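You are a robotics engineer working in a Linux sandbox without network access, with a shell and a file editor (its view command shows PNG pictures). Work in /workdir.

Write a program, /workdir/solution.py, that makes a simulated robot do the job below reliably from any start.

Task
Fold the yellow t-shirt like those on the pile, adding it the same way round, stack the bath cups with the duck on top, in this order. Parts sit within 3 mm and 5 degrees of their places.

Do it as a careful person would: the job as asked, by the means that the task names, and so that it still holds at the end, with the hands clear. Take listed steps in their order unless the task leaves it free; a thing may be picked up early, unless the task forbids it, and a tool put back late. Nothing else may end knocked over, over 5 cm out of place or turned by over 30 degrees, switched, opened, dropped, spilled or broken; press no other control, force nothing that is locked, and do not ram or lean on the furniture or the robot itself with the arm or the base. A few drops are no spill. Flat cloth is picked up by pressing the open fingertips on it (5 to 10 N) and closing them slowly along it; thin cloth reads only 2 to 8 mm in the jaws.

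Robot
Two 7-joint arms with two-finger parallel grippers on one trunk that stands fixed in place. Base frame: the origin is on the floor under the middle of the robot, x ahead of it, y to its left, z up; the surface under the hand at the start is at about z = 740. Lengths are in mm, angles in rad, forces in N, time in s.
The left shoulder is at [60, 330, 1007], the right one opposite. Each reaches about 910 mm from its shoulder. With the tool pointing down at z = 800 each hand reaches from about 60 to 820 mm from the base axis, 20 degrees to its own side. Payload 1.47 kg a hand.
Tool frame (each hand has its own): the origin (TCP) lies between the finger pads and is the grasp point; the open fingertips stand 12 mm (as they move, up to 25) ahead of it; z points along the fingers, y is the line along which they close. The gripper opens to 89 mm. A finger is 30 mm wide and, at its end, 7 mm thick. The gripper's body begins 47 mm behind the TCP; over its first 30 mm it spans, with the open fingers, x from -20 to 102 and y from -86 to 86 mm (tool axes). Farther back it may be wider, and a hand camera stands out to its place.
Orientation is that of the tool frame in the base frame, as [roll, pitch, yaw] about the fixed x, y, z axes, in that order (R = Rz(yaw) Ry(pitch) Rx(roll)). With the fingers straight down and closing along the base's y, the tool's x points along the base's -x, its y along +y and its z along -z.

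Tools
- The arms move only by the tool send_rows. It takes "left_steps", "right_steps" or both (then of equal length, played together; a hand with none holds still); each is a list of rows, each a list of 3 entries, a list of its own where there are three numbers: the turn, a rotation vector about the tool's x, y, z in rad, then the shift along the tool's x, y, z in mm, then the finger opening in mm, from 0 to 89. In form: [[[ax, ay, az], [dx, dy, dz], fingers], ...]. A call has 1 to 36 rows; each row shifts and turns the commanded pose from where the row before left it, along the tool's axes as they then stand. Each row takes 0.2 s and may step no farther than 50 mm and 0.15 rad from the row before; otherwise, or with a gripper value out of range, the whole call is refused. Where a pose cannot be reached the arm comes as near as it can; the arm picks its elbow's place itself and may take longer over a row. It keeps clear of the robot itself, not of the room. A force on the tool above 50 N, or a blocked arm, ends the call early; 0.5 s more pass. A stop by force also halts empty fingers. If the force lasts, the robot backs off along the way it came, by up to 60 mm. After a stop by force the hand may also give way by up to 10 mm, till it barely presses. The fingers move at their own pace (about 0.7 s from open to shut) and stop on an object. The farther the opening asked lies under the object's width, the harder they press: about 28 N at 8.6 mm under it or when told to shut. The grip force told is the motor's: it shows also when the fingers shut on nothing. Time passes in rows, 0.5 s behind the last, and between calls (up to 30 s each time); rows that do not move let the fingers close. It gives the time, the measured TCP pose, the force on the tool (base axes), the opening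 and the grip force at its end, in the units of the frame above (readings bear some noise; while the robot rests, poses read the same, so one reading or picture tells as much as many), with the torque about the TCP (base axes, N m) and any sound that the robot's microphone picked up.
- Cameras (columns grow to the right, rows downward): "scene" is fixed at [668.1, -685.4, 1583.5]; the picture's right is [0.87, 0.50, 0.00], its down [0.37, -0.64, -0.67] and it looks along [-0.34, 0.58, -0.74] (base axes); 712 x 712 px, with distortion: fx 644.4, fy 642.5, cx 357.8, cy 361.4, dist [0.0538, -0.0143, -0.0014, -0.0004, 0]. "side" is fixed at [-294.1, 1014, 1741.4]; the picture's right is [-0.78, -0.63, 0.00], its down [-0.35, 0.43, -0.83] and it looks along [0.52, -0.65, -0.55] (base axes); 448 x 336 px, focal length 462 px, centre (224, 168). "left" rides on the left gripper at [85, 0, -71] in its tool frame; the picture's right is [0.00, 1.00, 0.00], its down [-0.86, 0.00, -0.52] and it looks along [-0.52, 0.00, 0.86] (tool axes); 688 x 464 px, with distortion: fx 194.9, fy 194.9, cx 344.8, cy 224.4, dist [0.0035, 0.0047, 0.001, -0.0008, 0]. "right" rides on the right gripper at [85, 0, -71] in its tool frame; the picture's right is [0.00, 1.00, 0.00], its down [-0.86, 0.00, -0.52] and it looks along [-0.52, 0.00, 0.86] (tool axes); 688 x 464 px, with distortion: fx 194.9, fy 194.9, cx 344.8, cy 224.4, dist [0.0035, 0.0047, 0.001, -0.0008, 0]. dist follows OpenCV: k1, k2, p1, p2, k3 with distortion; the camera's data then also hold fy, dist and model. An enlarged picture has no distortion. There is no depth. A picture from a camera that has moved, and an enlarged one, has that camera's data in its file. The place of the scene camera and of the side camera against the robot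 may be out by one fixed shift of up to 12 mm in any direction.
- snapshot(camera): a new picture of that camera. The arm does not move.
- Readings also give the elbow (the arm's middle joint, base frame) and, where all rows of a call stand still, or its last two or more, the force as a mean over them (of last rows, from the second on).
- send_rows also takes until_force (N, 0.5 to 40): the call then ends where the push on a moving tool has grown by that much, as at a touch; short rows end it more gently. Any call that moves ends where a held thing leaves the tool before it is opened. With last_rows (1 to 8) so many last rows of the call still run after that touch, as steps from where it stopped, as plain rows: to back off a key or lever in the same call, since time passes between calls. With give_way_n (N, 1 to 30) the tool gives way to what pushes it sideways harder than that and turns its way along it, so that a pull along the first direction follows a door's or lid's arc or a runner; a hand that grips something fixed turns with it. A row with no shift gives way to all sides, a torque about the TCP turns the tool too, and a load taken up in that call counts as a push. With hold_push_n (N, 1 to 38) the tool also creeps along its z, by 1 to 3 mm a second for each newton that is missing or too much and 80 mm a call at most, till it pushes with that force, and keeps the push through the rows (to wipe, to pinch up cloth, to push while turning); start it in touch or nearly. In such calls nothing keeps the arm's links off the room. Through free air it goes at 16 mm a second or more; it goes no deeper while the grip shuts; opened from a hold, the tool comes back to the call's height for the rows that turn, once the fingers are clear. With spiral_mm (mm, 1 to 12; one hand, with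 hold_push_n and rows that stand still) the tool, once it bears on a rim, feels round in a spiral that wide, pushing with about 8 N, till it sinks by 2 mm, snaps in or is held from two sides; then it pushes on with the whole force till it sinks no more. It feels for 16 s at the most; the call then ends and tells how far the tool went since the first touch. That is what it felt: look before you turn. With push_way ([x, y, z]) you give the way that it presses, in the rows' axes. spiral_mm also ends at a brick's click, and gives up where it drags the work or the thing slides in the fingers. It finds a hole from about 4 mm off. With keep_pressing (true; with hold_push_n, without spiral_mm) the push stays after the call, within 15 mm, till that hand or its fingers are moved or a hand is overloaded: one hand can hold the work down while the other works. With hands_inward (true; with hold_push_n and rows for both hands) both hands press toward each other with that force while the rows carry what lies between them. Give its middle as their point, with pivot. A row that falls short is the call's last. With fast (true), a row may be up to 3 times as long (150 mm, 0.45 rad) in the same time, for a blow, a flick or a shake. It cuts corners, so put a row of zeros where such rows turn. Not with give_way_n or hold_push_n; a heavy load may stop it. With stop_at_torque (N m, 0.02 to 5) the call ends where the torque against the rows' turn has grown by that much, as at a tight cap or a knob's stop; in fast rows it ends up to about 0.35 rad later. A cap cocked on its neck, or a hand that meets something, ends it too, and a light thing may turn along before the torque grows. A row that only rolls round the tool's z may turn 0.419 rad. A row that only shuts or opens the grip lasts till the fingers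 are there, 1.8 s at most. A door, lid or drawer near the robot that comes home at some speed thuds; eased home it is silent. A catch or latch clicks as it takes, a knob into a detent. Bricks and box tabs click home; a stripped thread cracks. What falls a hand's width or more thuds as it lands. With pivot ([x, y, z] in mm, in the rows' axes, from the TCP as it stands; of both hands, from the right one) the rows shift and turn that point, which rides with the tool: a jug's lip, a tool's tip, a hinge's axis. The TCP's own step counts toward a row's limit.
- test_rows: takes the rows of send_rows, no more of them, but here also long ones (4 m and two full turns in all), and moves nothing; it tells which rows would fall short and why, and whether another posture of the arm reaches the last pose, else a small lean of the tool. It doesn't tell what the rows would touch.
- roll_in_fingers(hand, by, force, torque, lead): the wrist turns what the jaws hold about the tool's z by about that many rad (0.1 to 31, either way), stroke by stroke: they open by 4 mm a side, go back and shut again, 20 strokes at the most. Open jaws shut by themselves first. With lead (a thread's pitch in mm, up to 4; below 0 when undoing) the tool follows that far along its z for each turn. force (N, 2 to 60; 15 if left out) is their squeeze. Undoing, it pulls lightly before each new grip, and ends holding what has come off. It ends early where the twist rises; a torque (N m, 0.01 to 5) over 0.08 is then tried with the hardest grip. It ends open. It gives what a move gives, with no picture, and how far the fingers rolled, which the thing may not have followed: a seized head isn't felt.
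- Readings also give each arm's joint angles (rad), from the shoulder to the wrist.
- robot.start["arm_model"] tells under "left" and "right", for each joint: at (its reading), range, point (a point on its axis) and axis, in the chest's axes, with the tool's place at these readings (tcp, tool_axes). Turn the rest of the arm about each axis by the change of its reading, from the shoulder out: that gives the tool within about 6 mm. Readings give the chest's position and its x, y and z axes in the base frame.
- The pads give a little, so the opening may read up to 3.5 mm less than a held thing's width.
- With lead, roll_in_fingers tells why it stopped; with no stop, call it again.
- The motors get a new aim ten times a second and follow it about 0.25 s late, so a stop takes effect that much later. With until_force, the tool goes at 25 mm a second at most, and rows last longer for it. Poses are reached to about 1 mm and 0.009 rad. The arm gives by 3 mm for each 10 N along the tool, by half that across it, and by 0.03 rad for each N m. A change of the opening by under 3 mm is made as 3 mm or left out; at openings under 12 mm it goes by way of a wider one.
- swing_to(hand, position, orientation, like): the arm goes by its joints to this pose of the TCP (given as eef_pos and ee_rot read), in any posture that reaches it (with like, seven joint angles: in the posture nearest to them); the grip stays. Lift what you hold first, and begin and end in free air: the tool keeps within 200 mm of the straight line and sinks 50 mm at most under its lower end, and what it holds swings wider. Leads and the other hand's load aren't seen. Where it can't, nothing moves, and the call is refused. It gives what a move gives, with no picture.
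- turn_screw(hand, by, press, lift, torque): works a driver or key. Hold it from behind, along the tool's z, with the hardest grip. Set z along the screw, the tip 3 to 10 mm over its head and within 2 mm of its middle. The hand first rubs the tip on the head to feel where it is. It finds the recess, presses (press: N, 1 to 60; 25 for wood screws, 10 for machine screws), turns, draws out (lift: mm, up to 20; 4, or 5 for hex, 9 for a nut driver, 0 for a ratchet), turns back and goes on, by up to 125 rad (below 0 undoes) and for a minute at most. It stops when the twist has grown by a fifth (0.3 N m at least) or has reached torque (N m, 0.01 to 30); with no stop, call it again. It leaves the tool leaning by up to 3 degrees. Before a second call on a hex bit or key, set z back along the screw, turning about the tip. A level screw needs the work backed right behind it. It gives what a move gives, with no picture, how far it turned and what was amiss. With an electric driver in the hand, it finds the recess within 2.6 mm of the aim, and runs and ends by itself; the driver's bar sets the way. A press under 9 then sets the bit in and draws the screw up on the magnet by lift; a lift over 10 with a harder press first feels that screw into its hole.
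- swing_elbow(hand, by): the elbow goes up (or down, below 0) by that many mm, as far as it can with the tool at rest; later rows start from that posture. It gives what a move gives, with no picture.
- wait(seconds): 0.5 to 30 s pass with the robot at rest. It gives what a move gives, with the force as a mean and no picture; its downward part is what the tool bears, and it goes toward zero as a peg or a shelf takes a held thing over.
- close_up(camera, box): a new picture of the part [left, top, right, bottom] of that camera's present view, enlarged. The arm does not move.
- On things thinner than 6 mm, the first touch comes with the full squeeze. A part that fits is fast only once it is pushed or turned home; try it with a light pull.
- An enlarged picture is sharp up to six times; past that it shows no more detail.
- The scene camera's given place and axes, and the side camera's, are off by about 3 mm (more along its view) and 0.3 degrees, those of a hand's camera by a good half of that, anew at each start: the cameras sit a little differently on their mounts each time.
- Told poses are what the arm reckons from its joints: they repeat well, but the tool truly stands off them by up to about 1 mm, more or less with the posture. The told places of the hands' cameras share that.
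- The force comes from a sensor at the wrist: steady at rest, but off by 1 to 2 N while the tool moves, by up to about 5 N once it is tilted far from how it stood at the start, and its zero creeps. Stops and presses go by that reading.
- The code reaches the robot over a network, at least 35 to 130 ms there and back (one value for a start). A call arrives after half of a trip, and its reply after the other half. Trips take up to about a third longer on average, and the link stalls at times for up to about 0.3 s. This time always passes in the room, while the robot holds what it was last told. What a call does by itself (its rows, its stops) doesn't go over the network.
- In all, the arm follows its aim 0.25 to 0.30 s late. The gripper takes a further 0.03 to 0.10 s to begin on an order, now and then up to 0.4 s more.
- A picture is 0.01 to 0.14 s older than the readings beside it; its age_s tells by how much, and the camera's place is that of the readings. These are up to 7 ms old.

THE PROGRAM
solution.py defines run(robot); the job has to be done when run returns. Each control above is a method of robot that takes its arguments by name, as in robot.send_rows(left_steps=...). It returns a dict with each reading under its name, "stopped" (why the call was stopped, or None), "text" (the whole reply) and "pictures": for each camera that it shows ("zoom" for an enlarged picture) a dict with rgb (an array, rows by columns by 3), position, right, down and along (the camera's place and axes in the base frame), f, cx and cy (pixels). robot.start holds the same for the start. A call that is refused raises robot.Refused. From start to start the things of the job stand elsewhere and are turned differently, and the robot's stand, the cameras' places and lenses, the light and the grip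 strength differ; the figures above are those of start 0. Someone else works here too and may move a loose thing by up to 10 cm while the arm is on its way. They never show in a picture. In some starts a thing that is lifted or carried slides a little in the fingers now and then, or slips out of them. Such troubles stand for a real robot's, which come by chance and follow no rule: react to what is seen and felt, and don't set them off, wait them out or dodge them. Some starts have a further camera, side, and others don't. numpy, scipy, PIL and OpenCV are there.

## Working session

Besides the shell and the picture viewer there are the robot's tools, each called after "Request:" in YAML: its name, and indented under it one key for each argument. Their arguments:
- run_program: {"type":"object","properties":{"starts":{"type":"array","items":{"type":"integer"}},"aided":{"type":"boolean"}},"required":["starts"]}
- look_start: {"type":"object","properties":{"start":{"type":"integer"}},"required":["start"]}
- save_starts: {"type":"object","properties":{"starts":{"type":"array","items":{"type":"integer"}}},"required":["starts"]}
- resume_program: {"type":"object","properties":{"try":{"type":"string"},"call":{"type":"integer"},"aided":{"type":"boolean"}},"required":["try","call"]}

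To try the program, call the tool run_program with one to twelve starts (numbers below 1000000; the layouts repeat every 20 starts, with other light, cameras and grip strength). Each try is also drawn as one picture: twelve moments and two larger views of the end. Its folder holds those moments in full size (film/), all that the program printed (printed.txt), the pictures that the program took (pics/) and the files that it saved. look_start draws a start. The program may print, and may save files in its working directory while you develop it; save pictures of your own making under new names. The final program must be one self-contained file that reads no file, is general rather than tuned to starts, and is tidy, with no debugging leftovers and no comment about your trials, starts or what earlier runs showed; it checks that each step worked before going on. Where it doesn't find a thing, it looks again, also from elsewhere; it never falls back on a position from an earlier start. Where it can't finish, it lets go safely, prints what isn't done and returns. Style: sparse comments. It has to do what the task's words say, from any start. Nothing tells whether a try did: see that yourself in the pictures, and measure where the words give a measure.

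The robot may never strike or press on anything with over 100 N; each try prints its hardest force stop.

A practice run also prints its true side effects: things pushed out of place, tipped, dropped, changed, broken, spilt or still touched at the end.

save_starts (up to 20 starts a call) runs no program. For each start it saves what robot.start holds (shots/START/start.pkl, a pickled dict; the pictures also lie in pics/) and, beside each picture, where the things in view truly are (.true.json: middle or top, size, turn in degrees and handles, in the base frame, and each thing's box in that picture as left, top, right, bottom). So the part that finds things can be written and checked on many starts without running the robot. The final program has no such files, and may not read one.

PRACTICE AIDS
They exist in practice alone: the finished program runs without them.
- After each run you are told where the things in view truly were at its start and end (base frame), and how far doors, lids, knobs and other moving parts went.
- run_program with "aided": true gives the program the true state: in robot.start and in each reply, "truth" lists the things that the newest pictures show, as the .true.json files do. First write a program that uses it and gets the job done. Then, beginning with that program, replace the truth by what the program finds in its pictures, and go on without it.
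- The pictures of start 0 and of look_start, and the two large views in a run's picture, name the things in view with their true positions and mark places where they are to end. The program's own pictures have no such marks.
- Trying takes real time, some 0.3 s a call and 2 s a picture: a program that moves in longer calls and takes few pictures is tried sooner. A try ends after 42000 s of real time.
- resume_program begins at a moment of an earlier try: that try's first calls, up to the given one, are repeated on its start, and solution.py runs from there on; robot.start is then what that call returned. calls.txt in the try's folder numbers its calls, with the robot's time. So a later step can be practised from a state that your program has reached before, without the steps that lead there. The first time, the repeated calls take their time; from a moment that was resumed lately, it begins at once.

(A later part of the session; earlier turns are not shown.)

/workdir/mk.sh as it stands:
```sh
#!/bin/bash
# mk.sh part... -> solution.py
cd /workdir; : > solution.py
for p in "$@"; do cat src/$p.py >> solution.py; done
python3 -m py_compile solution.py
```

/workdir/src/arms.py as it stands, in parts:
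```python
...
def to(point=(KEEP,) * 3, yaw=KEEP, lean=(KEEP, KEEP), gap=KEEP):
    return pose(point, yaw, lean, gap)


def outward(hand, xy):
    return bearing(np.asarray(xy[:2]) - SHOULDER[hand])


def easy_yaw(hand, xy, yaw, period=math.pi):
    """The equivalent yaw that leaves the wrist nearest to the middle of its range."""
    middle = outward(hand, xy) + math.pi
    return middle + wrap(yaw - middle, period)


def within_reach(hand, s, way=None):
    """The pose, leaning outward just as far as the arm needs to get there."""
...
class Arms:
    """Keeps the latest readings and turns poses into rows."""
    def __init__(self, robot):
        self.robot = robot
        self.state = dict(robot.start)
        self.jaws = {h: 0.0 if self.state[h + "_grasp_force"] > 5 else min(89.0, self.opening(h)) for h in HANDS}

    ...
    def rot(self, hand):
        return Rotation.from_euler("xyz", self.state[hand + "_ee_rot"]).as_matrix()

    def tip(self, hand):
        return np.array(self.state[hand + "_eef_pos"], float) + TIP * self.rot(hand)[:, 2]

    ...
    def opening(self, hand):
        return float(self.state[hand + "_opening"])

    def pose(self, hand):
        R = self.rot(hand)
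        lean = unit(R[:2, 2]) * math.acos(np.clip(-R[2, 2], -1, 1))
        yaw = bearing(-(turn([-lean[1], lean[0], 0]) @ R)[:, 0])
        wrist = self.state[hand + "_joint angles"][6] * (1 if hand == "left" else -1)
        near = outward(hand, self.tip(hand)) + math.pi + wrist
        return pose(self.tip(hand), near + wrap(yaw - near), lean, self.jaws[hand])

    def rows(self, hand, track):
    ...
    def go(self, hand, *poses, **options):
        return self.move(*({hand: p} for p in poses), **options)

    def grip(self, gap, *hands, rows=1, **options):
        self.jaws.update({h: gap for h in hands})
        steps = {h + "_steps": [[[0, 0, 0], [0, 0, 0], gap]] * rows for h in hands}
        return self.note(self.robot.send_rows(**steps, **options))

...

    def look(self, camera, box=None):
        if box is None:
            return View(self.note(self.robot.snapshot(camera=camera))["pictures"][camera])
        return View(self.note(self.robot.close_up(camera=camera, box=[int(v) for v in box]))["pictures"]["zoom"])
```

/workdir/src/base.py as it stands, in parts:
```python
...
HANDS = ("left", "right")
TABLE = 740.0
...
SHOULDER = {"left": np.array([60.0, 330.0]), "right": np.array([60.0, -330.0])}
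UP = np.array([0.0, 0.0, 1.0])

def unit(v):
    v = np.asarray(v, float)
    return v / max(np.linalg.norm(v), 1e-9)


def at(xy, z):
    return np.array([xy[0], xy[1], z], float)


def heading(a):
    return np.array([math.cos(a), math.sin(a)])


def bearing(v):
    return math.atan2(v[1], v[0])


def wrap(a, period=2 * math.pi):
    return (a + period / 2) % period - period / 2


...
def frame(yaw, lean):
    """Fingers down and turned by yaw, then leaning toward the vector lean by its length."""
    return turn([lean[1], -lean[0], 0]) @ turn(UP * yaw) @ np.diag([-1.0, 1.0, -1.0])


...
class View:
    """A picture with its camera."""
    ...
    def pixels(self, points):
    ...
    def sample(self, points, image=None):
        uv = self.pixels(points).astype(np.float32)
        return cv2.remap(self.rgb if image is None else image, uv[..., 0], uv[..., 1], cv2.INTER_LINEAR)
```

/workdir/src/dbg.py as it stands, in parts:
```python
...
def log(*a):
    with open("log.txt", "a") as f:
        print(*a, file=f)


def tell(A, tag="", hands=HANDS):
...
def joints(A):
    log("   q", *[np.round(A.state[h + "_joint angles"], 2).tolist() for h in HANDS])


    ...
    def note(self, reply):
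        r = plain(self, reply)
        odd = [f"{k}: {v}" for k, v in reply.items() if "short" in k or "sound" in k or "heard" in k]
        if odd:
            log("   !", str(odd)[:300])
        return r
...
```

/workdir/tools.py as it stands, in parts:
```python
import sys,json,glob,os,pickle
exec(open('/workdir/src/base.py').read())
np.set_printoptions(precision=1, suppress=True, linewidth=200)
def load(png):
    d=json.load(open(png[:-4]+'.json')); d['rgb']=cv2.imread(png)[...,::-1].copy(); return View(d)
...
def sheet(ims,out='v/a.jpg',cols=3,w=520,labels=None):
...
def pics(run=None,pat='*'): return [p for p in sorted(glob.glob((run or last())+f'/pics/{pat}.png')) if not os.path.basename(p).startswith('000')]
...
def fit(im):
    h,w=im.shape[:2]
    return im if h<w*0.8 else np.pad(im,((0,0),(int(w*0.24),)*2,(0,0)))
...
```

View /workdir/v/a.jpg

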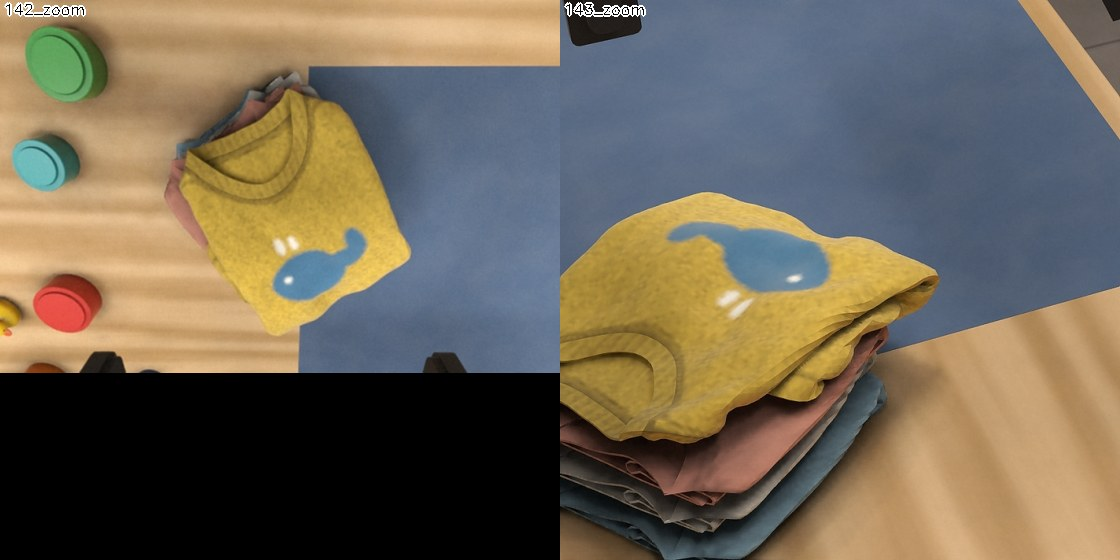

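```bash
cd /workdir
python3 - <<'E'
from tools import *
ims=[]
for k in range(20):
    s=pickle.load(open(f'shots/{k}/start.pkl','rb'))
    v=View(s['pictures']['right'])
    def col(P):
        P=np.array(P,float)[None]; return np.median(v.sample(P)[0].astype(float),0)
    g=np.random.default_rng(0)
    def patch(x,y,z,r): return np.c_[x+g.uniform(-r,r,200),y+g.uniform(-r,r,200),np.full(200,z)]
    sh=v.sample(patch(415,-405,780,40)[None])[0].astype(float)
    wd=v.sample(np.c_[g.uniform(303,317,200),g.uniform(-250,-150,200),np.full(200,740)][None])[0].astype(float)
    f=lambda a:np.percentile(a[:,2]/a[:,1].clip(1),[5,50,95]).round(2)
    print(k,np.round(s['right_joint angles'],1),np.round(s['left_joint angles'],1),'shirt',np.median(sh,0),f(sh)*100,'wood',np.median(wd,0),f(wd)*100,'mat',col(patch(400,-220,740,15)))
    ims.append(v.rgb)
sheet(ims,cols=5,w=380)
E
```

```text
0 [ 1.5 -0.7 -1.   2.2 -0.6  1.4 -2.4] [-0.6  0.1 -0.1  1.8  0.   1.2  2.4] shirt [193.  154.5  60. ] [35. 40. 45.] wood [232. 192. 138.] [70. 72. 81.] mat [ 84.  95. 108.]
1 [ 1.  -0.4 -0.3  2.  -0.1  1.5 -2.4] [ 1.1 -0.5 -0.4  2.1 -0.2  1.5 -2.4] shirt [189.5 152.   67. ] [39. 43. 50.] wood [193. 157. 119.] [72. 75. 81.] mat [ 92. 104. 123.]
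2 [ 1.4 -0.6 -0.8  2.1 -0.4  1.5 -2.4] [ 0.7 -0.3 -0.2  2.2 -0.1  1.2 -2.7] shirt [207. 167.  74.] [39. 44. 49.] wood [199. 162. 125.] [75. 77. 90.] mat [ 75.  85. 105.]
3 [ 1.5 -0.4 -0.9  2.  -0.3  1.4 -2.4] [ 0.7 -0.3 -0.3  2.  -0.1  1.4 -2.7] shirt [213.5 171.5  76. ] [41. 43. 49.] wood [212.5 173.  128. ] [72. 74. 75.] mat [ 83.  95. 114.]
4 [ 1.4 -0.5 -0.8  2.  -0.4  1.5 -2.4] [-0.5  0.1 -0.3  1.7  0.   1.3  2.4] shirt [243.  212.   97.5] [38. 47. 57.] wood [240. 212. 165.] [76. 78. 82.] mat [ 99. 120. 148.]
5 [ 1.6 -0.8 -1.   2.2 -0.7  1.5 -2.3] [ 0.7 -0.3 -0.3  2.2 -0.1  1.2 -2.7] shirt [187. 156.  65.] [39. 41. 47.] wood [211. 180. 136.] [73. 75. 76.] mat [ 69.  84. 100.]
6 [ 1.  -0.4 -0.4  2.1 -0.1  1.5 -2.4] [ 0.7 -0.3 -0.3  2.  -0.1  1.4 -2.7] shirt [254.  208.5  87. ] [36. 42. 46.] wood [253.  204.  149.5] [70. 73. 75.] mat [123. 136. 155.]
7 [ 1.1 -0.5 -0.4  2.1 -0.2  1.5 -2.4] [ 0.9 -0.1 -0.4  2.  -0.1  1.2 -2.6] shirt [167.5 143.   62. ] [33. 44. 51.] wood [162.5 143.5 112. ] [74. 77. 89.] mat [ 77.  95. 119.]
8 [ 1.2 -0.3 -1.   2.  -0.3  1.3 -2.8] [ 0.7 -0.2 -0.2  2.  -0.1  1.4 -2.7] shirt [159.5 134.   71. ] [ 40.  45. 120.] wood [255. 237. 186.] [74. 78. 80.] mat [106. 124. 148.]
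9 [ 1.4 -0.4 -0.9  2.2 -0.3  1.3 -2.4] [ 0.6 -0.1 -0.1  2.  -0.   1.2 -2.6] shirt [215. 181.  82.] [38. 45. 53.] wood [216. 185. 143.] [76. 77. 83.] mat [ 83. 100. 123.]
10 [ 1.4 -0.6 -0.8  2.  -0.4  1.5 -2.4] [ 0.7 -0.3 -0.3  2.1 -0.1  1.4 -2.7] shirt [244.5 203.   93.5] [38. 46. 53.] wood [233. 193. 149.] [75. 77. 78.] mat [ 90. 104. 129.]
11 [ 1.4 -0.6 -0.8  2.1 -0.4  1.5 -2.4] [ 0.7 -0.2 -0.2  2.1 -0.   1.2 -2.6] shirt [201.  166.   73.5] [41. 44. 52.] wood [196. 164. 125.] [74. 76. 80.] mat [ 72.  85. 103.]
12 [ 1.4 -0.5 -0.8  2.2 -0.4  1.4 -2.4] [ 0.7 -0.2 -0.2  2.  -0.   1.3 -2.7] shirt [196.5 161.   69.5] [38. 43. 51.] wood [198.5 164.  124. ] [73. 75. 77.] mat [ 74.   86.  105.5]
13 [ 1.5 -0.4 -0.9  2.  -0.3  1.3 -2.5] [ 1.1 -0.4 -0.4  2.1 -0.2  1.4 -2.4] shirt [145.  125.5  76.5] [ 38.  46. 116.] wood [240. 193. 144.] [71. 73. 84.] mat [104. 115. 131.]
14 [ 1.5 -0.4 -0.9  2.  -0.3  1.4 -2.4] [-0.9 -0.3  0.1  2.   0.   1.4  2.4] shirt [219. 197.  91.] [44. 46. 51.] wood [211.  191.  153.5] [79. 80. 82.] mat [ 84.5 108.  138. ]
15 [ 2.  -0.7 -1.5  1.7 -0.7  1.5 -2.6] [-0.5  0.2 -0.3  1.4  0.   1.5  2.4] shirt [211. 178.  77.] [  0.  42. 104.] wood [0. 0. 0.] [0. 0. 0.] mat [121. 141. 159.]
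16 [ 1.4 -0.5 -0.8  2.1 -0.4  1.5 -2.4] [ 0.7 -0.2 -0.2  2.1 -0.1  1.2 -2.7] shirt [188. 161.  70.] [40. 43. 50.] wood [176. 152. 116.] [74. 77. 78.] mat [65. 79. 99.]
17 [ 1.4 -0.5 -0.8  2.2 -0.4  1.4 -2.4] [-0.6  0.2 -0.1  1.4  0.   1.5  2.4] shirt [84. 89. 56.] [ 40.  49. 127.] wood [157.5 139.  106. ] [74. 76. 77.] mat [58. 74. 93.]
18 [ 1.8 -0.6 -1.3  2.  -0.6  1.4 -2.4] [ 1.1 -0.5 -0.4  2.1 -0.2  1.5 -2.4] shirt [233.5 191.   79. ] [37. 41. 48.] wood [254. 216. 157.] [71. 73. 79.] mat [ 92. 106. 121.]
19 [ 1.6 -0.7 -1.   2.  -0.6  1.7 -2.4] [ 0.7 -0.4 -0.3  2.1 -0.1  1.4 -2.7] shirt [169. 137.  56.] [38. 42. 53.] wood [189. 156. 117.] [72. 75. 84.] mat [66.  76.5 91. ]
```

View /workdir/v/a.jpg

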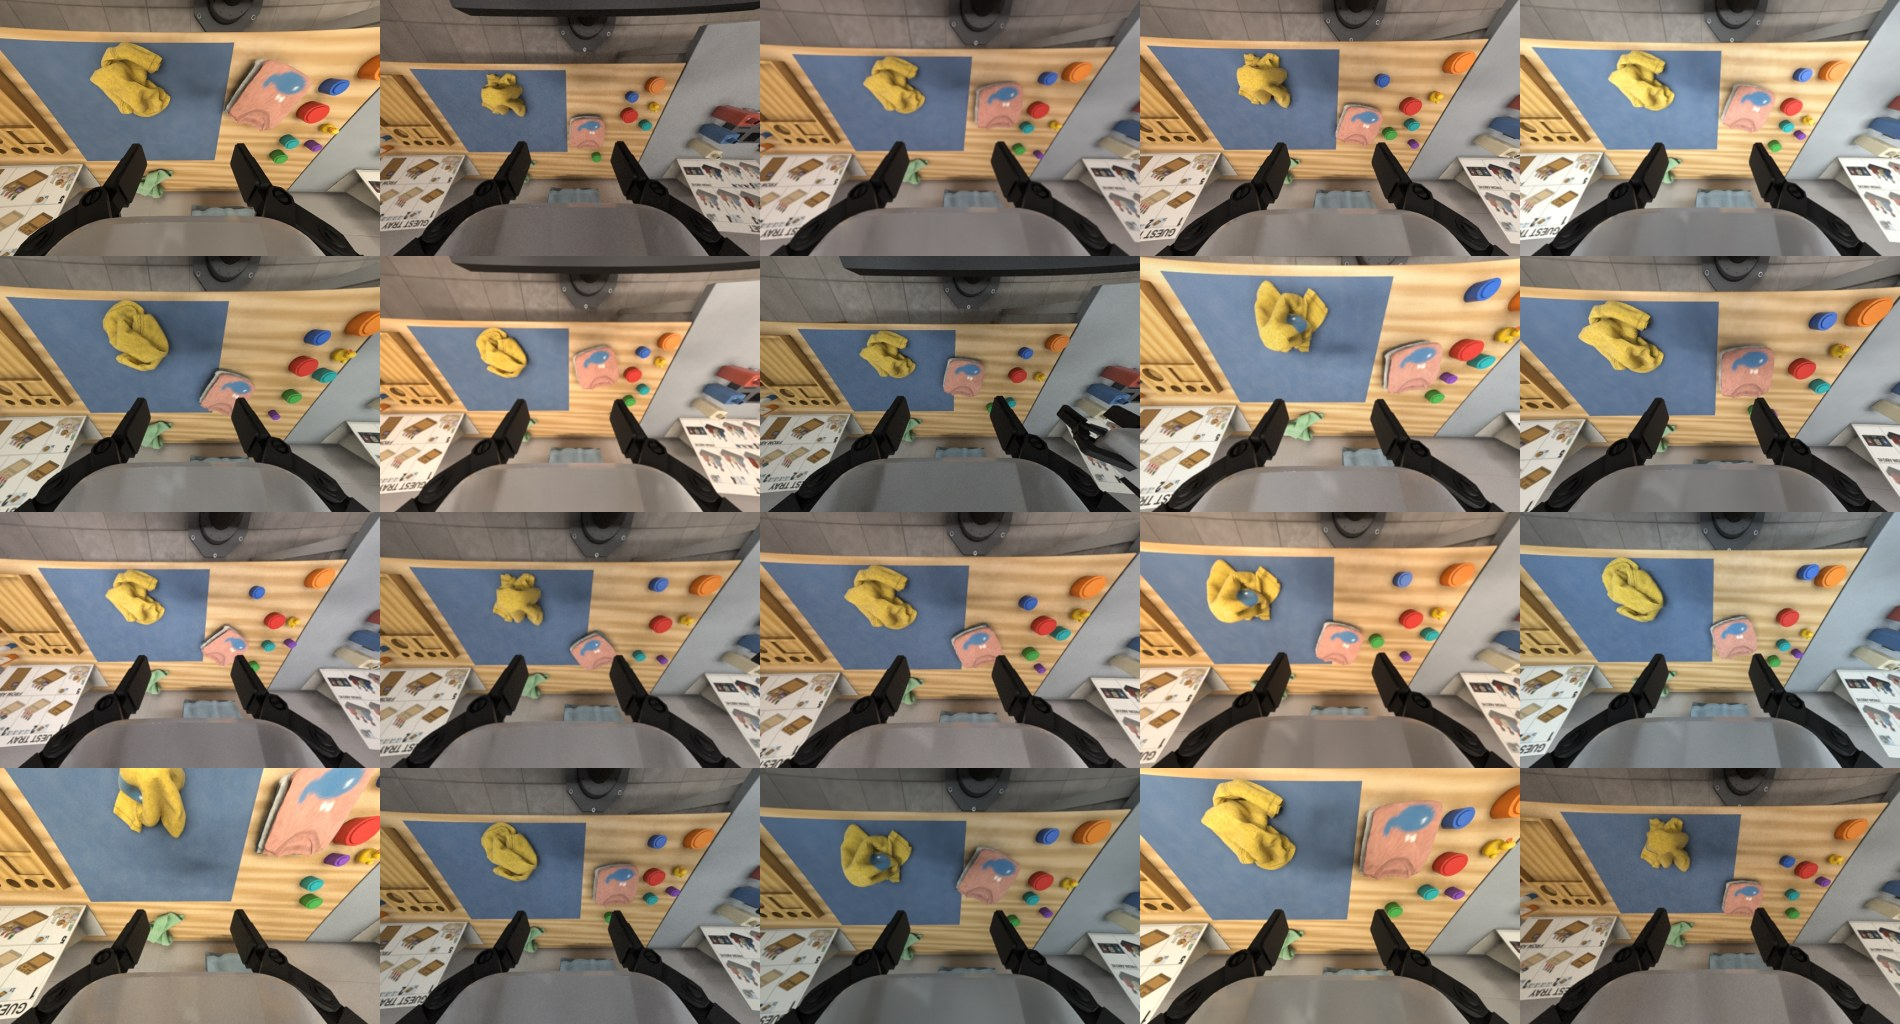

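```bash
cd /workdir
cat > src/see.py <<'E'


class Plan:
    """A picture spread on a level, with x along the columns and y along the rows."""

    def __init__(self, view, low, high, z, step):
        self.low, self.step = np.array(low, float), step
        xs, ys = np.arange(low[0], high[0], step), np.arange(low[1], high[1], step)
        self.grid = np.stack(np.broadcast_arrays(xs[None], ys[:, None], z), -1)
        rgb = cv2.GaussianBlur(view.sample(self.grid).astype(np.float32), (0, 0), 0.6)
        self.r, self.g, self.b = np.moveaxis(rgb, -1, 0)

    def yellow(self):
        return (self.b < 0.6 * self.g) & (self.g > 0.68 * self.r) & (self.g < 1.05 * self.r) & (self.g > 25)

    def pink(self):
        return (self.g < 0.79 * self.r) & (self.g > 0.52 * self.r) & (self.b > 0.8 * self.g) & (self.b < 1.1 * self.g)

    def print_blue(self):
        return (self.b > 1.75 * self.r) & (self.g > 1.38 * self.r) & (self.b > 70)

    def points(self, mask):
        return self.grid[mask][:, :2]

    def outline(self, mask):
        lines, _ = cv2.findContours(mask.astype(np.uint8), cv2.RETR_EXTERNAL, cv2.CHAIN_APPROX_NONE)
        return self.low + self.step * max(lines, key=len)[:, 0].astype(float)

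    def garment(self, colour):
        """The largest patch of that colour with its print, and the print alone."""
        cloth = largest(ndimage.binary_opening(colour, iterations=2))
        cloth = ndimage.binary_dilation(cloth, iterations=4, mask=colour)
        blue = ndimage.binary_opening(self.print_blue(), iterations=1)
        both = ndimage.binary_closing(cloth | ndimage.binary_dilation(blue), iterations=1) | cloth
        whole = ndimage.binary_fill_holes(ndimage.binary_propagation(cloth, mask=both))
        return whole, whole & blue


def largest(mask):
    labels, count = ndimage.label(mask)
    if not count:
        return mask
    return labels == 1 + np.argmax(np.bincount(labels.ravel())[1:])


class Frame:
    """Garment axes: u across, v from the collar to the hem."""

    def __init__(self, origin, v):
        self.origin, self.v = np.array(origin, float), unit(v)
        self.u = np.array([self.v[1], -self.v[0]])

    def __call__(self, u, v):
        return self.origin + np.multiply.outer(u, self.u) + np.multiply.outer(v, self.v)

    def local(self, points):
        return (np.asarray(points)[..., :2] - self.origin) @ np.array([self.u, self.v]).T


HALF = np.array([(0, 15), (39, 0), (50, 14), (106, 40), (204, 98), (161, 161), (126, 146), (120, 341)], float)
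PATTERN = np.vstack([HALF, HALF[:0:-1] * (-1, 1)])
CORNERS = {"hem": (HALF[7], unit((1, 1))), "sleeve": (HALF[4], unit((1, -0.15)))}
CENTRE = 180.0


def beyond(polygon, normal, offset):
    """The part of a polygon that lies past a line."""
    d = polygon @ normal - offset
    out = []
    for i in range(len(d)):
        if (d[i - 1] > 0) != (d[i] > 0):
            out.append(polygon[i] + (polygon[i - 1] - polygon[i]) * d[i] / (d[i] - d[i - 1]))
        if d[i] > 0:
            out.append(polygon[i])
    return np.array(out).reshape(-1, 2)


def mirrored(points, normal, offset):
    return points - 2 * np.multiply.outer(points @ normal - offset, normal)


class Lie:
    """The pattern placed on the table and folded once: centre, turn, and the fold's bearing and distance."""

    def __init__(self, p):
        self.p = np.array(p, float)
        self.frame = Frame(self.p[:2] - CENTRE * heading(p[2]), heading(p[2]))
        self.normal = heading(p[3])
        self.offset = self.p[:2] @ self.normal + p[4]

    def parts(self):
        whole = self.frame(*PATTERN.T)
        flap = mirrored(beyond(whole, self.normal, self.offset), self.normal, self.offset)
        return beyond(whole, -self.normal, -self.offset), flap

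    def flipped(self, u, v):
        return self.frame(u, v) @ self.normal > self.offset

    def __call__(self, u, v):
        point = self.frame(u, v)
        return mirrored(point, self.normal, self.offset) if self.flipped(u, v) else point


class Cloth:
    """The yellow shirt as seen from above."""

    def __init__(self, view, z=TABLE + 6):
        self.plan = Plan(view, (270, -760), (800, -110), z, 2.0)
        self.mask, self.motif = self.plan.garment(self.plan.yellow())
        self.area = self.mask.sum() * 4.0
        if self.area < 4000:
            raise Trouble("the yellow shirt is not in view")
        self.edge = self.plan.outline(self.mask)
        self.middle = self.plan.points(self.mask).mean(0)
        self.shows_print = self.motif.sum() * 4.0 > 300

    def fullness(self, points, radius=30):
        """How much of a disc round each point is cloth."""
        k = int(radius / self.plan.step)
        disc = cv2.getStructuringElement(cv2.MORPH_ELLIPSE, (2 * k + 1,) * 2).astype(np.float32)
        share = cv2.filter2D(self.mask.astype(np.float32), -1, disc / disc.sum(), borderType=cv2.BORDER_CONSTANT)
        at_px = np.rint((np.atleast_2d(points) - self.plan.low) / self.plan.step).astype(int)
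        return share[at_px[:, 1], at_px[:, 0]]

    def inward(self, point, radius=35):
        inside = self.plan.points(self.mask)
        return unit(inside[np.linalg.norm(inside - point, axis=1) < radius].mean(0) - point)

    def extreme(self, way, near=None, radius=40):
        edge = self.edge if near is None else self.edge[np.linalg.norm(self.edge - near, axis=1) < radius]
        if not len(edge):
            return None
        reach = edge @ way
        rim = edge[reach > reach.max() - 2.5]
        return rim[np.argmin(np.linalg.norm(rim - np.median(rim, 0), axis=1))]

    def match(self, lie):
        drawn = np.zeros(self.mask.shape, np.uint8)
        for part in lie.parts():
            if len(part) > 2:
                cv2.fillPoly(drawn, [np.rint((part - self.plan.low) / self.plan.step * 8).astype(np.int32)], 1, shift=3)
        common = np.count_nonzero(drawn & self.mask)
        return common / (np.count_nonzero(drawn) + self.area / 4 - common)

    def polish(self, p, free):
        p, best = np.array(p, float), self.match(Lie(p))
        moves = np.diag([1, 1, 0.006, 0.006, 1])[:free]
        if free == 5:
            moves = np.vstack([moves, [*heading(p[3]), 0, 0, -1]])
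        for size in (12, 6, 3, 1.5):
            for _ in range(8):
                before = best
                for move in np.vstack([moves, -moves]) * size:
                    score = self.match(Lie(p + move))
                    if score > best:
                        p, best = p + move, score
                if best == before:
                    break
        return best, Lie(p)

    def flat_fit(self):
        tries = [[*self.middle, a, 0, 999] for a in np.arange(0, 2 * math.pi, 0.15)]
        return self.polish(max(tries, key=lambda p: self.match(Lie(p))), 3)

    def folded_fit(self):
        """Tries each long straight edge as the fold."""
        hull = cv2.approxPolyDP(cv2.convexHull(self.edge.astype(np.float32)), 6, True)[:, 0].astype(float)
        sides = sorted(zip(hull, np.roll(hull, 1, 0)), key=lambda s: -np.linalg.norm(s[0] - s[1]))[:5]
        step, half = 8.0, 30
        inside, tries = self.plan.points(self.mask), []
        for a, b in sides:
            normal = unit([b[1] - a[1], a[0] - b[0]])
            normal *= np.sign(normal @ (a - self.middle))
            both = np.vstack([inside, mirrored(inside, normal, a @ normal)])
            low = both.min(0) - 15 * step
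            cells = np.rint((both - low) / step).astype(int)
            field = np.zeros(np.maximum(cells.max(0)[::-1] + 16, 2 * half + 2), np.float32)
            field[cells[:, 1], cells[:, 0]] = 1
            for angle in np.arange(0, 2 * math.pi, 0.1):
                stamp = np.zeros((2 * half + 1,) * 2, np.float32)
                shape = Lie([0, 0, angle, 0, 999]).frame(*PATTERN.T)
                cv2.fillPoly(stamp, [np.rint((shape / step + half) * 8).astype(np.int32)], 1, shift=3)
                centre = low + step * (np.array(cv2.minMaxLoc(cv2.matchTemplate(field, stamp, cv2.TM_CCORR))[3]) + half)
                if (a - centre) @ normal < 0:
                    centre, angle = mirrored(centre, normal, a @ normal), bearing(mirrored(heading(angle), normal, 0))
                tries.append([*centre, angle, bearing(normal), (a - centre) @ normal])
        chosen = []
        for p in sorted(tries, key=lambda p: -self.match(Lie(p))):
            if len(chosen) < 6 and all(abs(wrap(p[2] - q[2])) + abs(wrap(p[3] - q[3])) > 0.35 for q in chosen):
                chosen.append(p)
        return max((self.polish(p, 5) for p in chosen), key=lambda fit: fit[0])

    def corner(self, lie, name, side):
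        """Where that corner shows on the outline, with the shirt's u and v there; None if it lies hidden."""
        uv, way = (a * (side, 1) for a in CORNERS[name])
        guess = lie(*uv)
        axes = np.array([lie.frame.u, lie.frame.v])
        if lie.flipped(*uv):
            axes = mirrored(axes, lie.normal, 0)
        other = lie.parts()[0 if lie.flipped(*uv) else 1]
        probe = guess - 12 * way @ axes
        if len(other) > 2 and cv2.pointPolygonTest(other.astype(np.float32), tuple(probe), False) > 0:
            if abs(guess @ lie.normal - lie.offset) > 35:
                return None
        found = self.extreme(way @ axes, guess, 45)
        if found is None or self.fullness(found)[0] > 0.43:
            return None
        return found, axes
E
cat > src/trouble.py <<'E'
E
python3 - <<'E'
s=open('/workdir/src/base.py').read()
if 'class Trouble' not in s:
    s=s.replace('\n\ndef unit(v):','''

class Trouble(Exception):
    """A step did not work."""


def unit(v):''',1)
    open('/workdir/src/base.py','w').write(s)
E
rm src/trouble.py
cat > fitshow.py <<'E'
from tools import *
import time
exec(open('/workdir/src/see.py').read())
def draw(png):
    v=load(png); c=Cloth(v); t=time.time()
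    s0,l0=c.flat_fit(); s1,l1=c.folded_fit(); t=time.time()-t
    lie=l0 if s0>s1-0.01 else l1
    im=np.dstack([c.plan.r,c.plan.g,c.plan.b]).astype(np.uint8); im=cv2.resize(im,None,fx=2,fy=2)
    px=lambda p:np.rint(np.asarray(p)-c.plan.low+0.5).astype(np.int32)
    cv2.polylines(im,[px(c.edge)],True,(0,0,0),1)
    for part,col in zip(lie.parts(),((255,255,255),(255,0,0))):
        if len(part)>2: cv2.polylines(im,[px(part)],True,col,1)
    for n,col in (('hem',(255,0,255)),('sleeve',(0,255,0))):
        for s in(-1,1):
            k=c.corner(lie,n,s)
            if k: cv2.circle(im,tuple(map(int,px(k[0]))),7,col,2)
    im=np.ascontiguousarray(im.transpose(1,0,2)[::-1,::-1])
    lab=f"{png.split('/')[-3][:3]}/{png.split('/')[-3].split('start')[1]} {os.path.basename(png)[:3]} {s0:.2f} {s1:.2f} A{c.area/1000:.0f} w{int(c.shows_print)} {t:.1f}s"
    return im,lab
def fitsheet(ps,cols=4,w=450):
    r=[draw(p) for p in ps]; sheet([a for a,b in r],cols=cols,w=w,labels=[b for a,b in r])
E
python3 -c "
from fitshow import *
ps=[]
for r in ('006','007','008','009','010','012','014'):
    for d in glob.glob(f'/workdir/runs/{r}_*'):
        ps+=pics(d,'*zoom')
import hashlib
seen={};[seen.setdefault(hashlib.md5(open(p,'rb').read()).hexdigest(),p) for p in ps]
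ps=list(seen.values()); print(len(ps))
fitsheet(ps[-12:])"
```

```text
16
```

View /workdir/v/a.jpg

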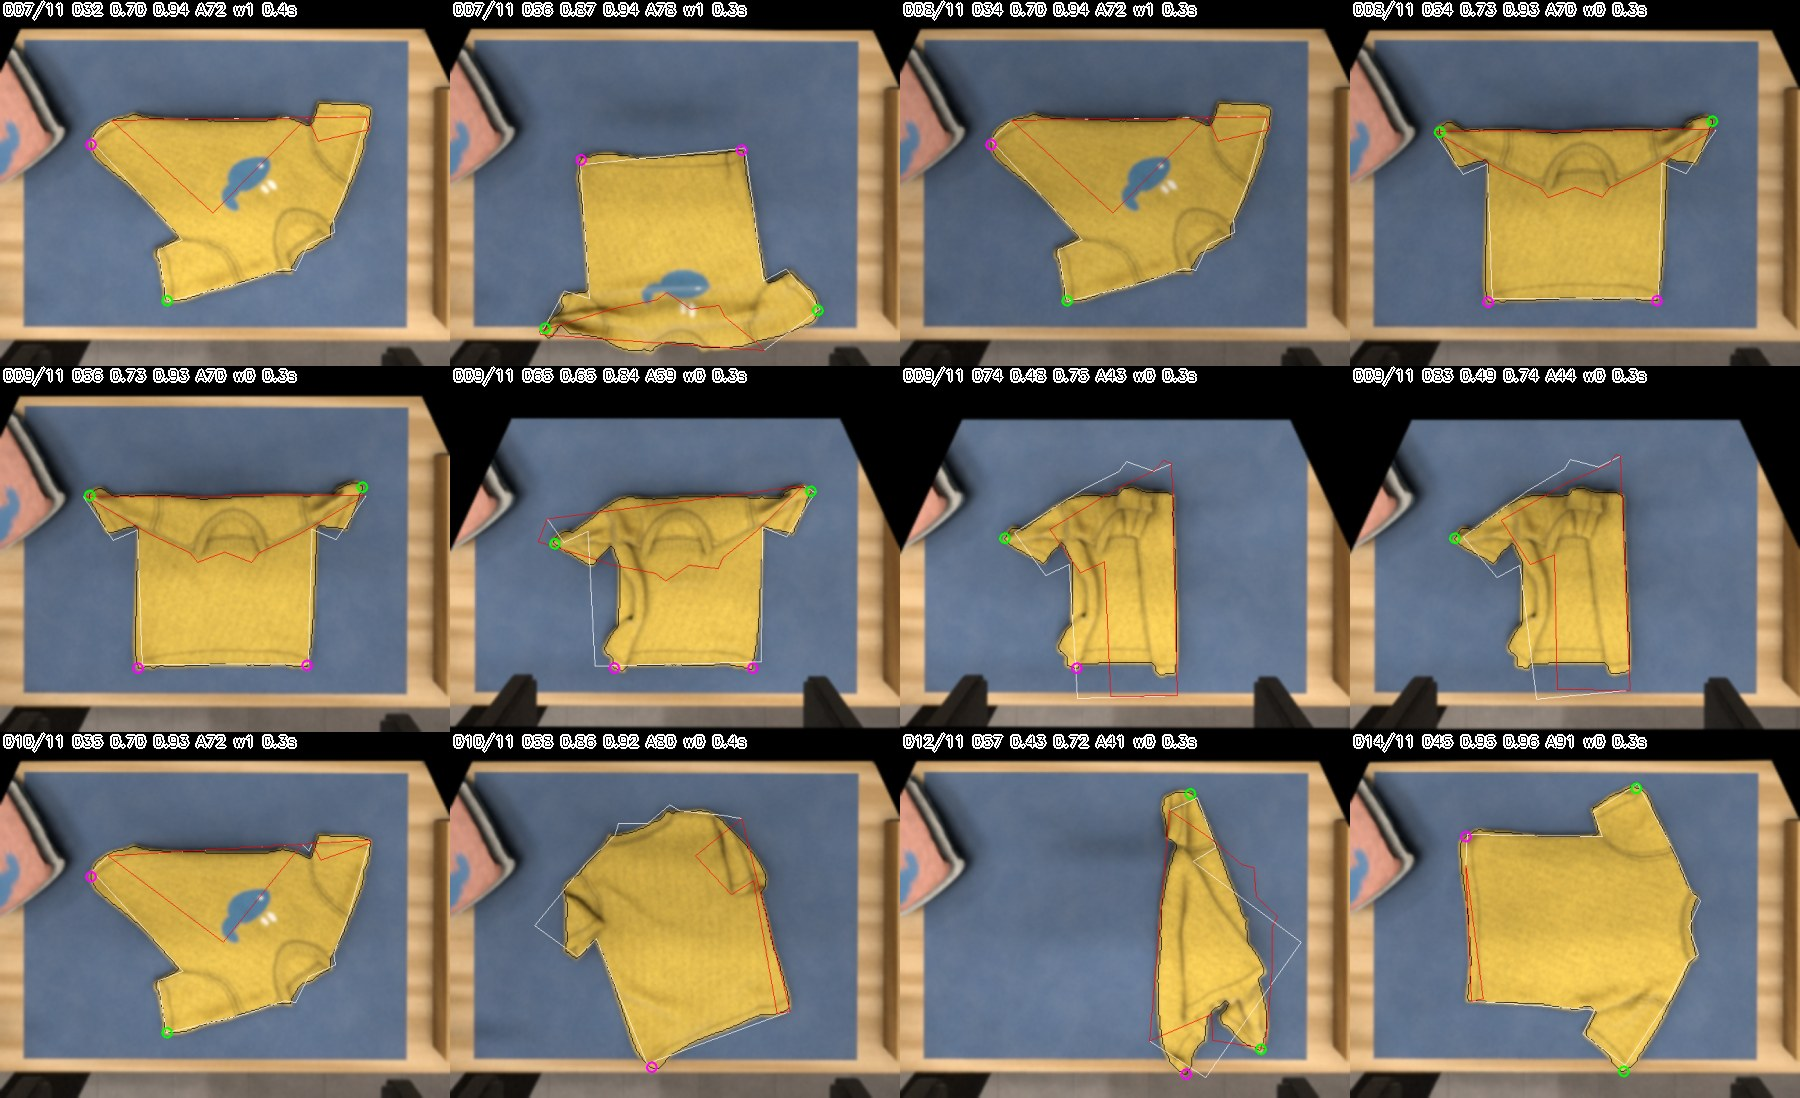

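```bash
cd /workdir; python3 - <<'E'
s=open('src/see.py').read()
a=s.index('    def flipped(self'); b=s.index('class Cloth')
s=s[:a].rstrip()+'\n\n\n'+s[b:]
a=s.index('    def corner(self')
s=s[:a]+'''    def fit(self):
        flat, folded = self.flat_fit(), self.folded_fit()
        return flat if flat[0] > folded[0] - 0.02 else folded

    def corner(self, lie, name, side):
        """Where to pinch that corner and the shirt's u axis there; None if it does not lie free."""
        uv, way = (a * (side, 1) for a in CORNERS[name])
        guess, axes = lie.frame(*uv), np.array([lie.frame.u, lie.frame.v])
        past = guess @ lie.normal - lie.offset
        if past > 30:
            guess, axes = mirrored(guess, lie.normal, lie.offset), mirrored(axes, lie.normal, 0)
        other = lie.parts()[0 if past > 0 else 1].astype(np.float32)
        if abs(past) > 35 and len(other) > 2 and cv2.pointPolygonTest(other, tuple(guess - 12 * way @ axes), False) > 0:
            return None
        found = self.extreme(way @ axes, guess, 45)
        if found is None or self.fullness(found)[0] > 0.43:
            return None
        return found - 15 * way @ axes, axes[0]


class Pile:
    """The top shirt of the pile: its middle, the way its collar points and its corners."""

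    def __init__(self, view):
        plan = Plan(view, (290, -420), (860, 160), PILE_TOP, 1.5)
        mask, motif = plan.garment(plan.pink())
        if not 0.7 < mask.sum() * 2.25 / (FOLDED[0] * FOLDED[1]) < 1.25 or motif.sum() < 100:
            raise Trouble("the pile is not in view")
        edge = plan.outline(mask)
        rough = bearing(plan.points(mask).mean(0) - plan.points(motif).mean(0))

        def spans(a):
            local = Frame((0, 0), -heading(a)).local(edge)
            return np.percentile(local, 3, axis=0), np.percentile(local, 97, axis=0)

        self.angle = min(rough + np.arange(-0.5, 0.5, 0.01), key=lambda a: np.ptp(spans(a), axis=0).prod())
        self.middle = Frame((0, 0), -heading(self.angle))(*np.mean(spans(self.angle), 0))
        self.frame = Frame(self.middle, -heading(self.angle))

    def gap(self, points):
        """How far points lie outside the pile."""
        return np.linalg.norm(np.maximum(abs(self.frame.local(points)) - FOLDED / 2 - 6, 0), axis=-1)
'''
s=s.replace("CENTRE = 180.0\n","CENTRE = 180.0\nFOLDED = np.array([163.0, 178.0])\nPILE_TOP = TABLE + 60\n")
open('src/see.py','w').write(s)

s=open('src/arms.py').read()
s=s.replace('''        self.jaws = {h: 0.0''','''        self.mounts = {h: self.mount(h) for h in HANDS}
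        self.jaws = {h: 0.0''')
a=s.index('    def look(self')
s=s[:a]+'''    def mount(self, hand):
        view = View(self.state["pictures"].get(hand) or self.robot.snapshot(camera=hand)["pictures"][hand])
        R = self.rot(hand)
        return view, (view.origin - self.tip(hand)) @ R, view.axes @ R

    def look(self, hand, points=None):
        """A picture from a hand's camera, enlarged to the given points."""
        if points is None:
            return View(self.note(self.robot.snapshot(camera=hand))["pictures"][hand])
        view, origin, axes = self.mounts[hand]
        view.origin, view.axes = self.tip(hand) + self.rot(hand) @ origin, axes @ self.rot(hand).T
        px = np.clip(view.pixels(points), 0, np.array(view.rgb.shape[1::-1]) - 1)
        box = [int(v) for v in (*px.min(0), *px.max(0))]
        if min(box[2] - box[0], box[3] - box[1]) < 24:
            return self.look(hand)
        return View(self.note(self.robot.close_up(camera=hand, box=box))["pictures"]["zoom"])


def square(middle, half, z):
    return np.array([at(np.add(middle, np.multiply(half, (i, j))), z) for i in (-1, 1) for j in (-1, 1)])
'''
open('src/arms.py','w').write(s)
E
cat > src/shirt.py <<'E'


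MAT = np.array([525.0, -435.0])
REST = {"left": (360, -60, 950), "right": (570, -435, 1080)}
SIDE_FOLD = 78.0


def comfortable(hand, xy):
    return outward(hand, xy) + math.pi


class Folder:
    """Spreads the shirt, folds it and puts it on the pile."""

    def __init__(self, arms):
        self.arms = arms
        self.pile = None
        self.random = np.random.default_rng(1)

    def withdraw(self):
        A = self.arms
        up = {h: to(at(A.tip(h), max(A.tip(h)[2], 860))) for h in HANDS}
        A.move(up, {"left": to(REST["left"], comfortable("left", REST["left"]), (0, 0), 40),
                    "right": to(REST["right"], math.pi, (0, 0), 89)})

    def survey(self, z=TABLE + 6):
        self.withdraw()
        return Cloth(self.arms.look("right", square(MAT, (240, 300), TABLE)), z)

    def inspect(self, xy, half, z):
        """A picture from straight above a place."""
        self.arms.go("right", to(at(np.add(xy, (-45, 0)), z + 250), math.pi, (0, 0), 89))
        return self.arms.look("right", square(xy, half, z))

    def find_pile(self):
        self.withdraw()
        for place in (None, (600, -150), (520, -40)):
            try:
                if place:
                    self.arms.move({"left": to((300, 200, 980)), "right": to(at(place, 1120))})
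                self.pile = Pile(self.arms.look("right"))
                return
            except Trouble:
                continue
        raise Trouble("the pile was not found")

    def free_y(self, x0, x1, margin):
        """How far to the left a hand may go between two x, clear of the pile."""
        y = -225.0
        while self.pile.gap(np.array([(x, y) for x in np.linspace(x0, x1, 12)])).min() < margin:
            y -= 5
        return y

    def left_reaches(self, xy):
        return np.linalg.norm(xy - SHOULDER["left"]) < 835 and self.pile.gap(xy) > 45 and xy[0] > 305

    def aim(self, hand, xy, across, gap=30):
        """The pose in which that hand pinches at xy, closing along across as far as its reach allows."""
        yaw = easy_yaw(hand, xy, bearing(across) - math.pi / 2)
        lean = within_reach(hand, to(at(xy, TABLE + 20), yaw, (0, 0), gap))[4:6]
        if np.linalg.norm(lean) > 0.1:
            yaw = comfortable(hand, xy) + np.clip(yaw - comfortable(hand, xy), -0.4, 0.4)
            xy = xy - heading(yaw) * min(9, 30 * np.linalg.norm(lean))
            lean = within_reach(hand, to(at(xy, TABLE + 20), yaw, (0, 0), gap), -heading(yaw))[4:6]
        return to(at(xy, TABLE), yaw, lean, gap)

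    def pinch(self, aims, force=4.5):
        A = self.arms
        lifted = lambda dz: {h: p + np.r_[0, 0, dz, np.zeros(4)] for h, p in aims.items()}
        A.move(lifted(115), lifted(30))
        if not A.arrived:
            raise Trouble("a hand does not get to the cloth")
        for hand, p in aims.items():
            for _ in range(2):
                A.go(hand, lifted(-8)[hand], until_force=force)
                if A.tip(hand)[2] < p[2] + 14:
                    break
        A.grip(0, *aims)
        self.check_hold(*aims)

    def check_hold(self, *hands):
        if any(self.arms.opening(h) < 0.9 for h in hands):
            raise Trouble("the cloth is not in the fingers")

    def carry(self, *legs, **options):
        A = self.arms
        reply = A.move(*legs, **options)
        self.check_hold(*(h for h in HANDS if h in legs[0]))
        if not options and (reply["stopped"] or not A.arrived):
            raise Trouble("the cloth could not be carried: %s" % (reply["stopped"] or "out of reach"))

    def let_go(self):
        """Lowers whatever is still held to the mat and opens both hands."""
        A = self.arms
        held = [h for h in HANDS if A.jaws[h] < 1 and A.opening(h) > 0.9]
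        if len(held) == 1 and A.tip(held[0])[2] > 830:
            xy = MAT if held == ["right"] else np.array([450, -330])
            other = HANDS[held == ["left"]]
            A.move({other: to(REST[other] if other == "left" else (560, -620, 1080), lean=(0, 0))})
            A.go(held[0], to(at(xy, A.tip(held[0])[2])), to(at(xy, 800)))
        if any(A.jaws[h] < 24 for h in HANDS):
            A.grip(30, *HANDS)

    def drape(self, xy, across):
        """Hangs the shirt from one place and draws it out along the mat."""
        self.pinch({"right": self.aim("right", xy, across, 38)})
        start = np.array([440, min(-255, self.free_y(400, 480, 75))])
        end = start + (55, -425)
        self.carry({"right": to(at(xy, 900))}, {"right": to(at(start + (20, -60), 1190), math.pi / 2 + math.pi)},
                   {"right": to(at(start, 1165))}, {"right": to(at(end, 765))})

    def far_end(self):
        A = self.arms
        out = heading(outward("left", (400, -230)))
        A.go("left", to((400, -230, 920), bearing(-out), 0.5 * out, 40))
        cloth = Cloth(A.look("left", square((470, -370), (170, 190), TABLE)), TABLE + 10)
        held = A.tip("right")[:2]
        way = unit(cloth.edge[np.argmax(np.linalg.norm(cloth.edge - held, axis=1))] - held)
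        end = cloth.extreme(way)
        return end + 15 * cloth.inward(end), np.linalg.norm(end - held)

    def lay(self, start, end, heights, w):
        """Draws the hanging shirt over the table's edge and down on the mat."""
        legs = []
        for t, zl, zr in heights:
            left, right = ((1 - t) * np.array(a) + t * np.array(b) for a, b in zip(start, end))
            along = unit(right - left)
            legs.append({"left": to(at(left, zl), np.clip(bearing(-along), *(comfortable("left", left) + np.array([-0.3, 0.3]))), (0, 0)),
                         "right": to(at(left + along * math.sqrt(w * w - (zr - zl) ** 2), zr), lean=(0, 0))})
        self.carry(*legs)
        self.arms.grip(26, *HANDS)

    def raise_both(self, y, w, z):
        A = self.arms
        left, right = A.pose("left"), A.pose("right")
        yaw = right[3] + wrap(math.pi / 2 - bearing(left - right))
        yaw += 2 * math.pi * round((3.3 - yaw) / (2 * math.pi))
        self.carry({"left": to(at(left, 850)), "right": to(at(right, 850))},
                   {"left": to((390, y, z), comfortable("left", (390, y)), (0, 0)), "right": to((400, y - w, z), yaw, (0, 0))})

    def stretch_and_lay(self):
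        A = self.arms
        self.raise_both(-230, min(310, np.linalg.norm(A.tip("left") - A.tip("right"))), 1110)
        self.carry({"right": to((400, -670, 1110))}, until_force=2.5)
        w = np.linalg.norm(A.tip("left") - A.tip("right")) - 6
        y = self.free_y(480, 570, 60)
        end = np.array([565, y])
        self.lay([(295, y - 45), (300, y - 45 - w)], [end, end + w * heading(-1.42)],
                 [(0, 1030, 1030), (0, 965, 965), (0.45, 820, 820), (1, 755, 755)], w)

    def side_lay(self, hem, sleeve):
        """Hangs the shirt from one side's hem corner and sleeve, so that it comes down flat."""
        self.pinch({"left": self.aim("left", *hem), "right": self.aim("right", *sleeve)})
        corner, v = np.array([560, self.free_y(470, 560, 58)]), heading(math.radians(107))
        F = Frame(corner - Frame((0, 0), v)(*HALF[7]), v)
        y, w = corner[1] - 100, 243
        self.raise_both(y + 30, w - 8, 1150)
        self.lay([(285, y), (285, y - w)], [F(111, 332), F(191, 100)],
                 [(0, 1110, 1150), (0, 1065, 1105), (0.43, 885, 925), (0.86, 775, 792), (1, 751, 750)], w)

    def funnel(self, xy, across):
        """Works from any place on the shirt to two far corners, and lays it down between them."""
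        for _ in range(3):
            self.drape(xy, across)
            xy, length = self.far_end()
            if length > 368 and self.left_reaches(xy):
                self.pinch({"left": self.aim("left", xy, heading(outward("left", xy) + math.pi / 2), 38)})
                return self.stretch_and_lay()
            self.arms.grip(30, "right")
            self.arms.move({"left": to(REST["left"], lean=(0, 0)), "right": to(self.arms.tip("right") + 100 * UP)})
            across = xy - self.arms.tip("right")[:2]
            if length < 150:
                return

    def loose_end(self, cloth):
        cloth = Cloth(self.inspect(cloth.middle, (200, 240), TABLE), TABLE + 10) if cloth.area < 45000 else cloth
        ends = [cloth.extreme(heading(a)) for a in np.arange(0, 2 * math.pi, 0.2)]
        ends = np.array([p for p in ends if p[0] > 304 and self.pile.gap(p) > 40] or [cloth.extreme(heading(0))])
        worth = np.linalg.norm(ends - cloth.middle, axis=1) / 900 - cloth.fullness(ends)
        end = ends[np.argmax(worth + self.random.uniform(0, 0.05, len(ends)))]
        inward = cloth.inward(end)
        return end + 16 * inward, inward

    def spread(self):
        """Returns once the shirt lies flat and face down within reach of both hands."""
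        relaid = 0
        for _ in range(14):
            try:
                cloth = self.survey()
                score, lie = cloth.fit()
                hems, sleeves = ({s: cloth.corner(lie, name, s) if score > 0.85 else None for s in (1, -1)} for name in CORNERS)
                sides = [s for s in (1, -1) if hems[s] and sleeves[s] and self.left_reaches(hems[s][0]) and sleeves[s][0][0] > 304]
                near = [s for s in (1, -1) if sleeves[s] and sleeves[-s] and self.left_reaches(sleeves[s][0])]
                trace("spread", score, lie.p, cloth.shows_print, hems, sleeves, sides)
                if len(sides) == 2 and not cloth.shows_print and self.is_flat(cloth, score, lie, hems, sleeves, relaid):
                    return lie.frame, hems, sleeves
                if sides:
                    s = sides[-1 if cloth.shows_print else 0]
                    relaid += len(sides) == 2 and not cloth.shows_print
                    self.side_lay(hems[s], sleeves[s])
                elif near:
                    s = max(near, key=lambda s: sleeves[s][0][1])
                    self.pinch({"left": self.aim("left", *sleeves[s]), "right": self.aim("right", *sleeves[-s])})
                    self.stretch_and_lay()
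                else:
                    free = [c for c in sleeves.values() if c and c[0][0] > 304]
                    self.funnel(*(free[0] if free else self.loose_end(cloth)))
            except Trouble as trouble:
                trace("trouble", trouble)
                self.let_go()
        raise Trouble("the shirt could not be spread")

    def is_flat(self, cloth, score, lie, hems, sleeves, tries):
        off = max(np.linalg.norm(found[s][0] - lie.frame(*(uv - 15 * way) * (s, 1)))
                  for found, (uv, way) in zip((hems, sleeves), CORNERS.values()) for s in (1, -1))
        trace("flat", off)
        return lie.p[4] > 500 and score > 0.92 - 0.01 * tries and off < 22 + 6 * tries and abs(wrap(lie.p[2] - 1.85)) < 0.4
E
python3 - <<'E'
s=open('/workdir/src/dbg.py').read()
if 'def trace' not in s:
    s+='''

def short(x):
    if isinstance(x, dict):
        return {k: short(v) for k, v in x.items()}
    if isinstance(x, (list, tuple)):
        return [short(v) for v in x]
    if isinstance(x, np.ndarray):
        return [short(v) for v in x.tolist()]
    if isinstance(x, (float, np.floating)):
        return round(float(x), 2) if abs(x) < 10 else int(round(x))
    return x


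def trace(*a):
    log("  #", *short(a))


def spy(cls, *names):
    for name in names:
        def wrapped(self, *a, _f=getattr(cls, name), _n=name, **k):
            try:
                return _f(self, *a, **k)
            finally:
                tell(self.arms, _n)
        setattr(cls, name, wrapped)
'''
open('/workdir/src/dbg.py','w').write(s)
E
cat > src/e.py <<'E'


spy(Folder, "pinch", "drape", "far_end", "raise_both", "lay", "survey")


def run(robot):
    A = Arms(robot)
    q = list(A.state["right_joint angles"])
    try:
        A.note(robot.swing_to(hand="right", position=[570, -435, 1105], orientation=[math.pi, 0, 0], like=[-1.3, 0.57, 1.55, 1.72, -0.58, 1.44, 0.34]))
    except robot.Refused as e:
        log("refused", e)
    tell(A, "swung"); joints(A)
    f = Folder(A)
    f.find_pile()
    trace("pile", f.pile.middle, math.degrees(f.pile.angle))
    f.spread()
    joints(A)
E
./mk.sh base arms see dbg shirt e
python3 - <<'E'
from fitshow import *
for k in range(20):
    s=pickle.load(open(f'shots/{k}/start.pkl','rb'))
    try:
        p=Pile(View(s['pictures']['right'])); print(k,p.middle,round(math.degrees(p.angle)),end=' | ')
    except Trouble as e: print(k,e,end=' | ')
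E
```

```text
0 the pile is not in view | 1 the pile is not in view | 2 [471.4 -42.9] 5 | 3 [569.8 -62.4] -14 | 4 the pile is not in view | 5 the pile is not in view | 6 the pile is not in view | 7 the pile is not in view | 8 [555.2 -39.9] 11 | 9 [499.9 -61.8] 4 | 10 [614.6 -57.6] -43 | 11 [ 615.3 -121.3] 34 | 12 [577.3 -98.6] 24 | 13 the pile is not in view | 14 the pile is not in view | 15 the pile is not in view | 16 [521.8 -27.4] 3 | 17 the pile is not in view | 18 the pile is not in view | 19 [ 609.6 -107.6] -6 | 
```

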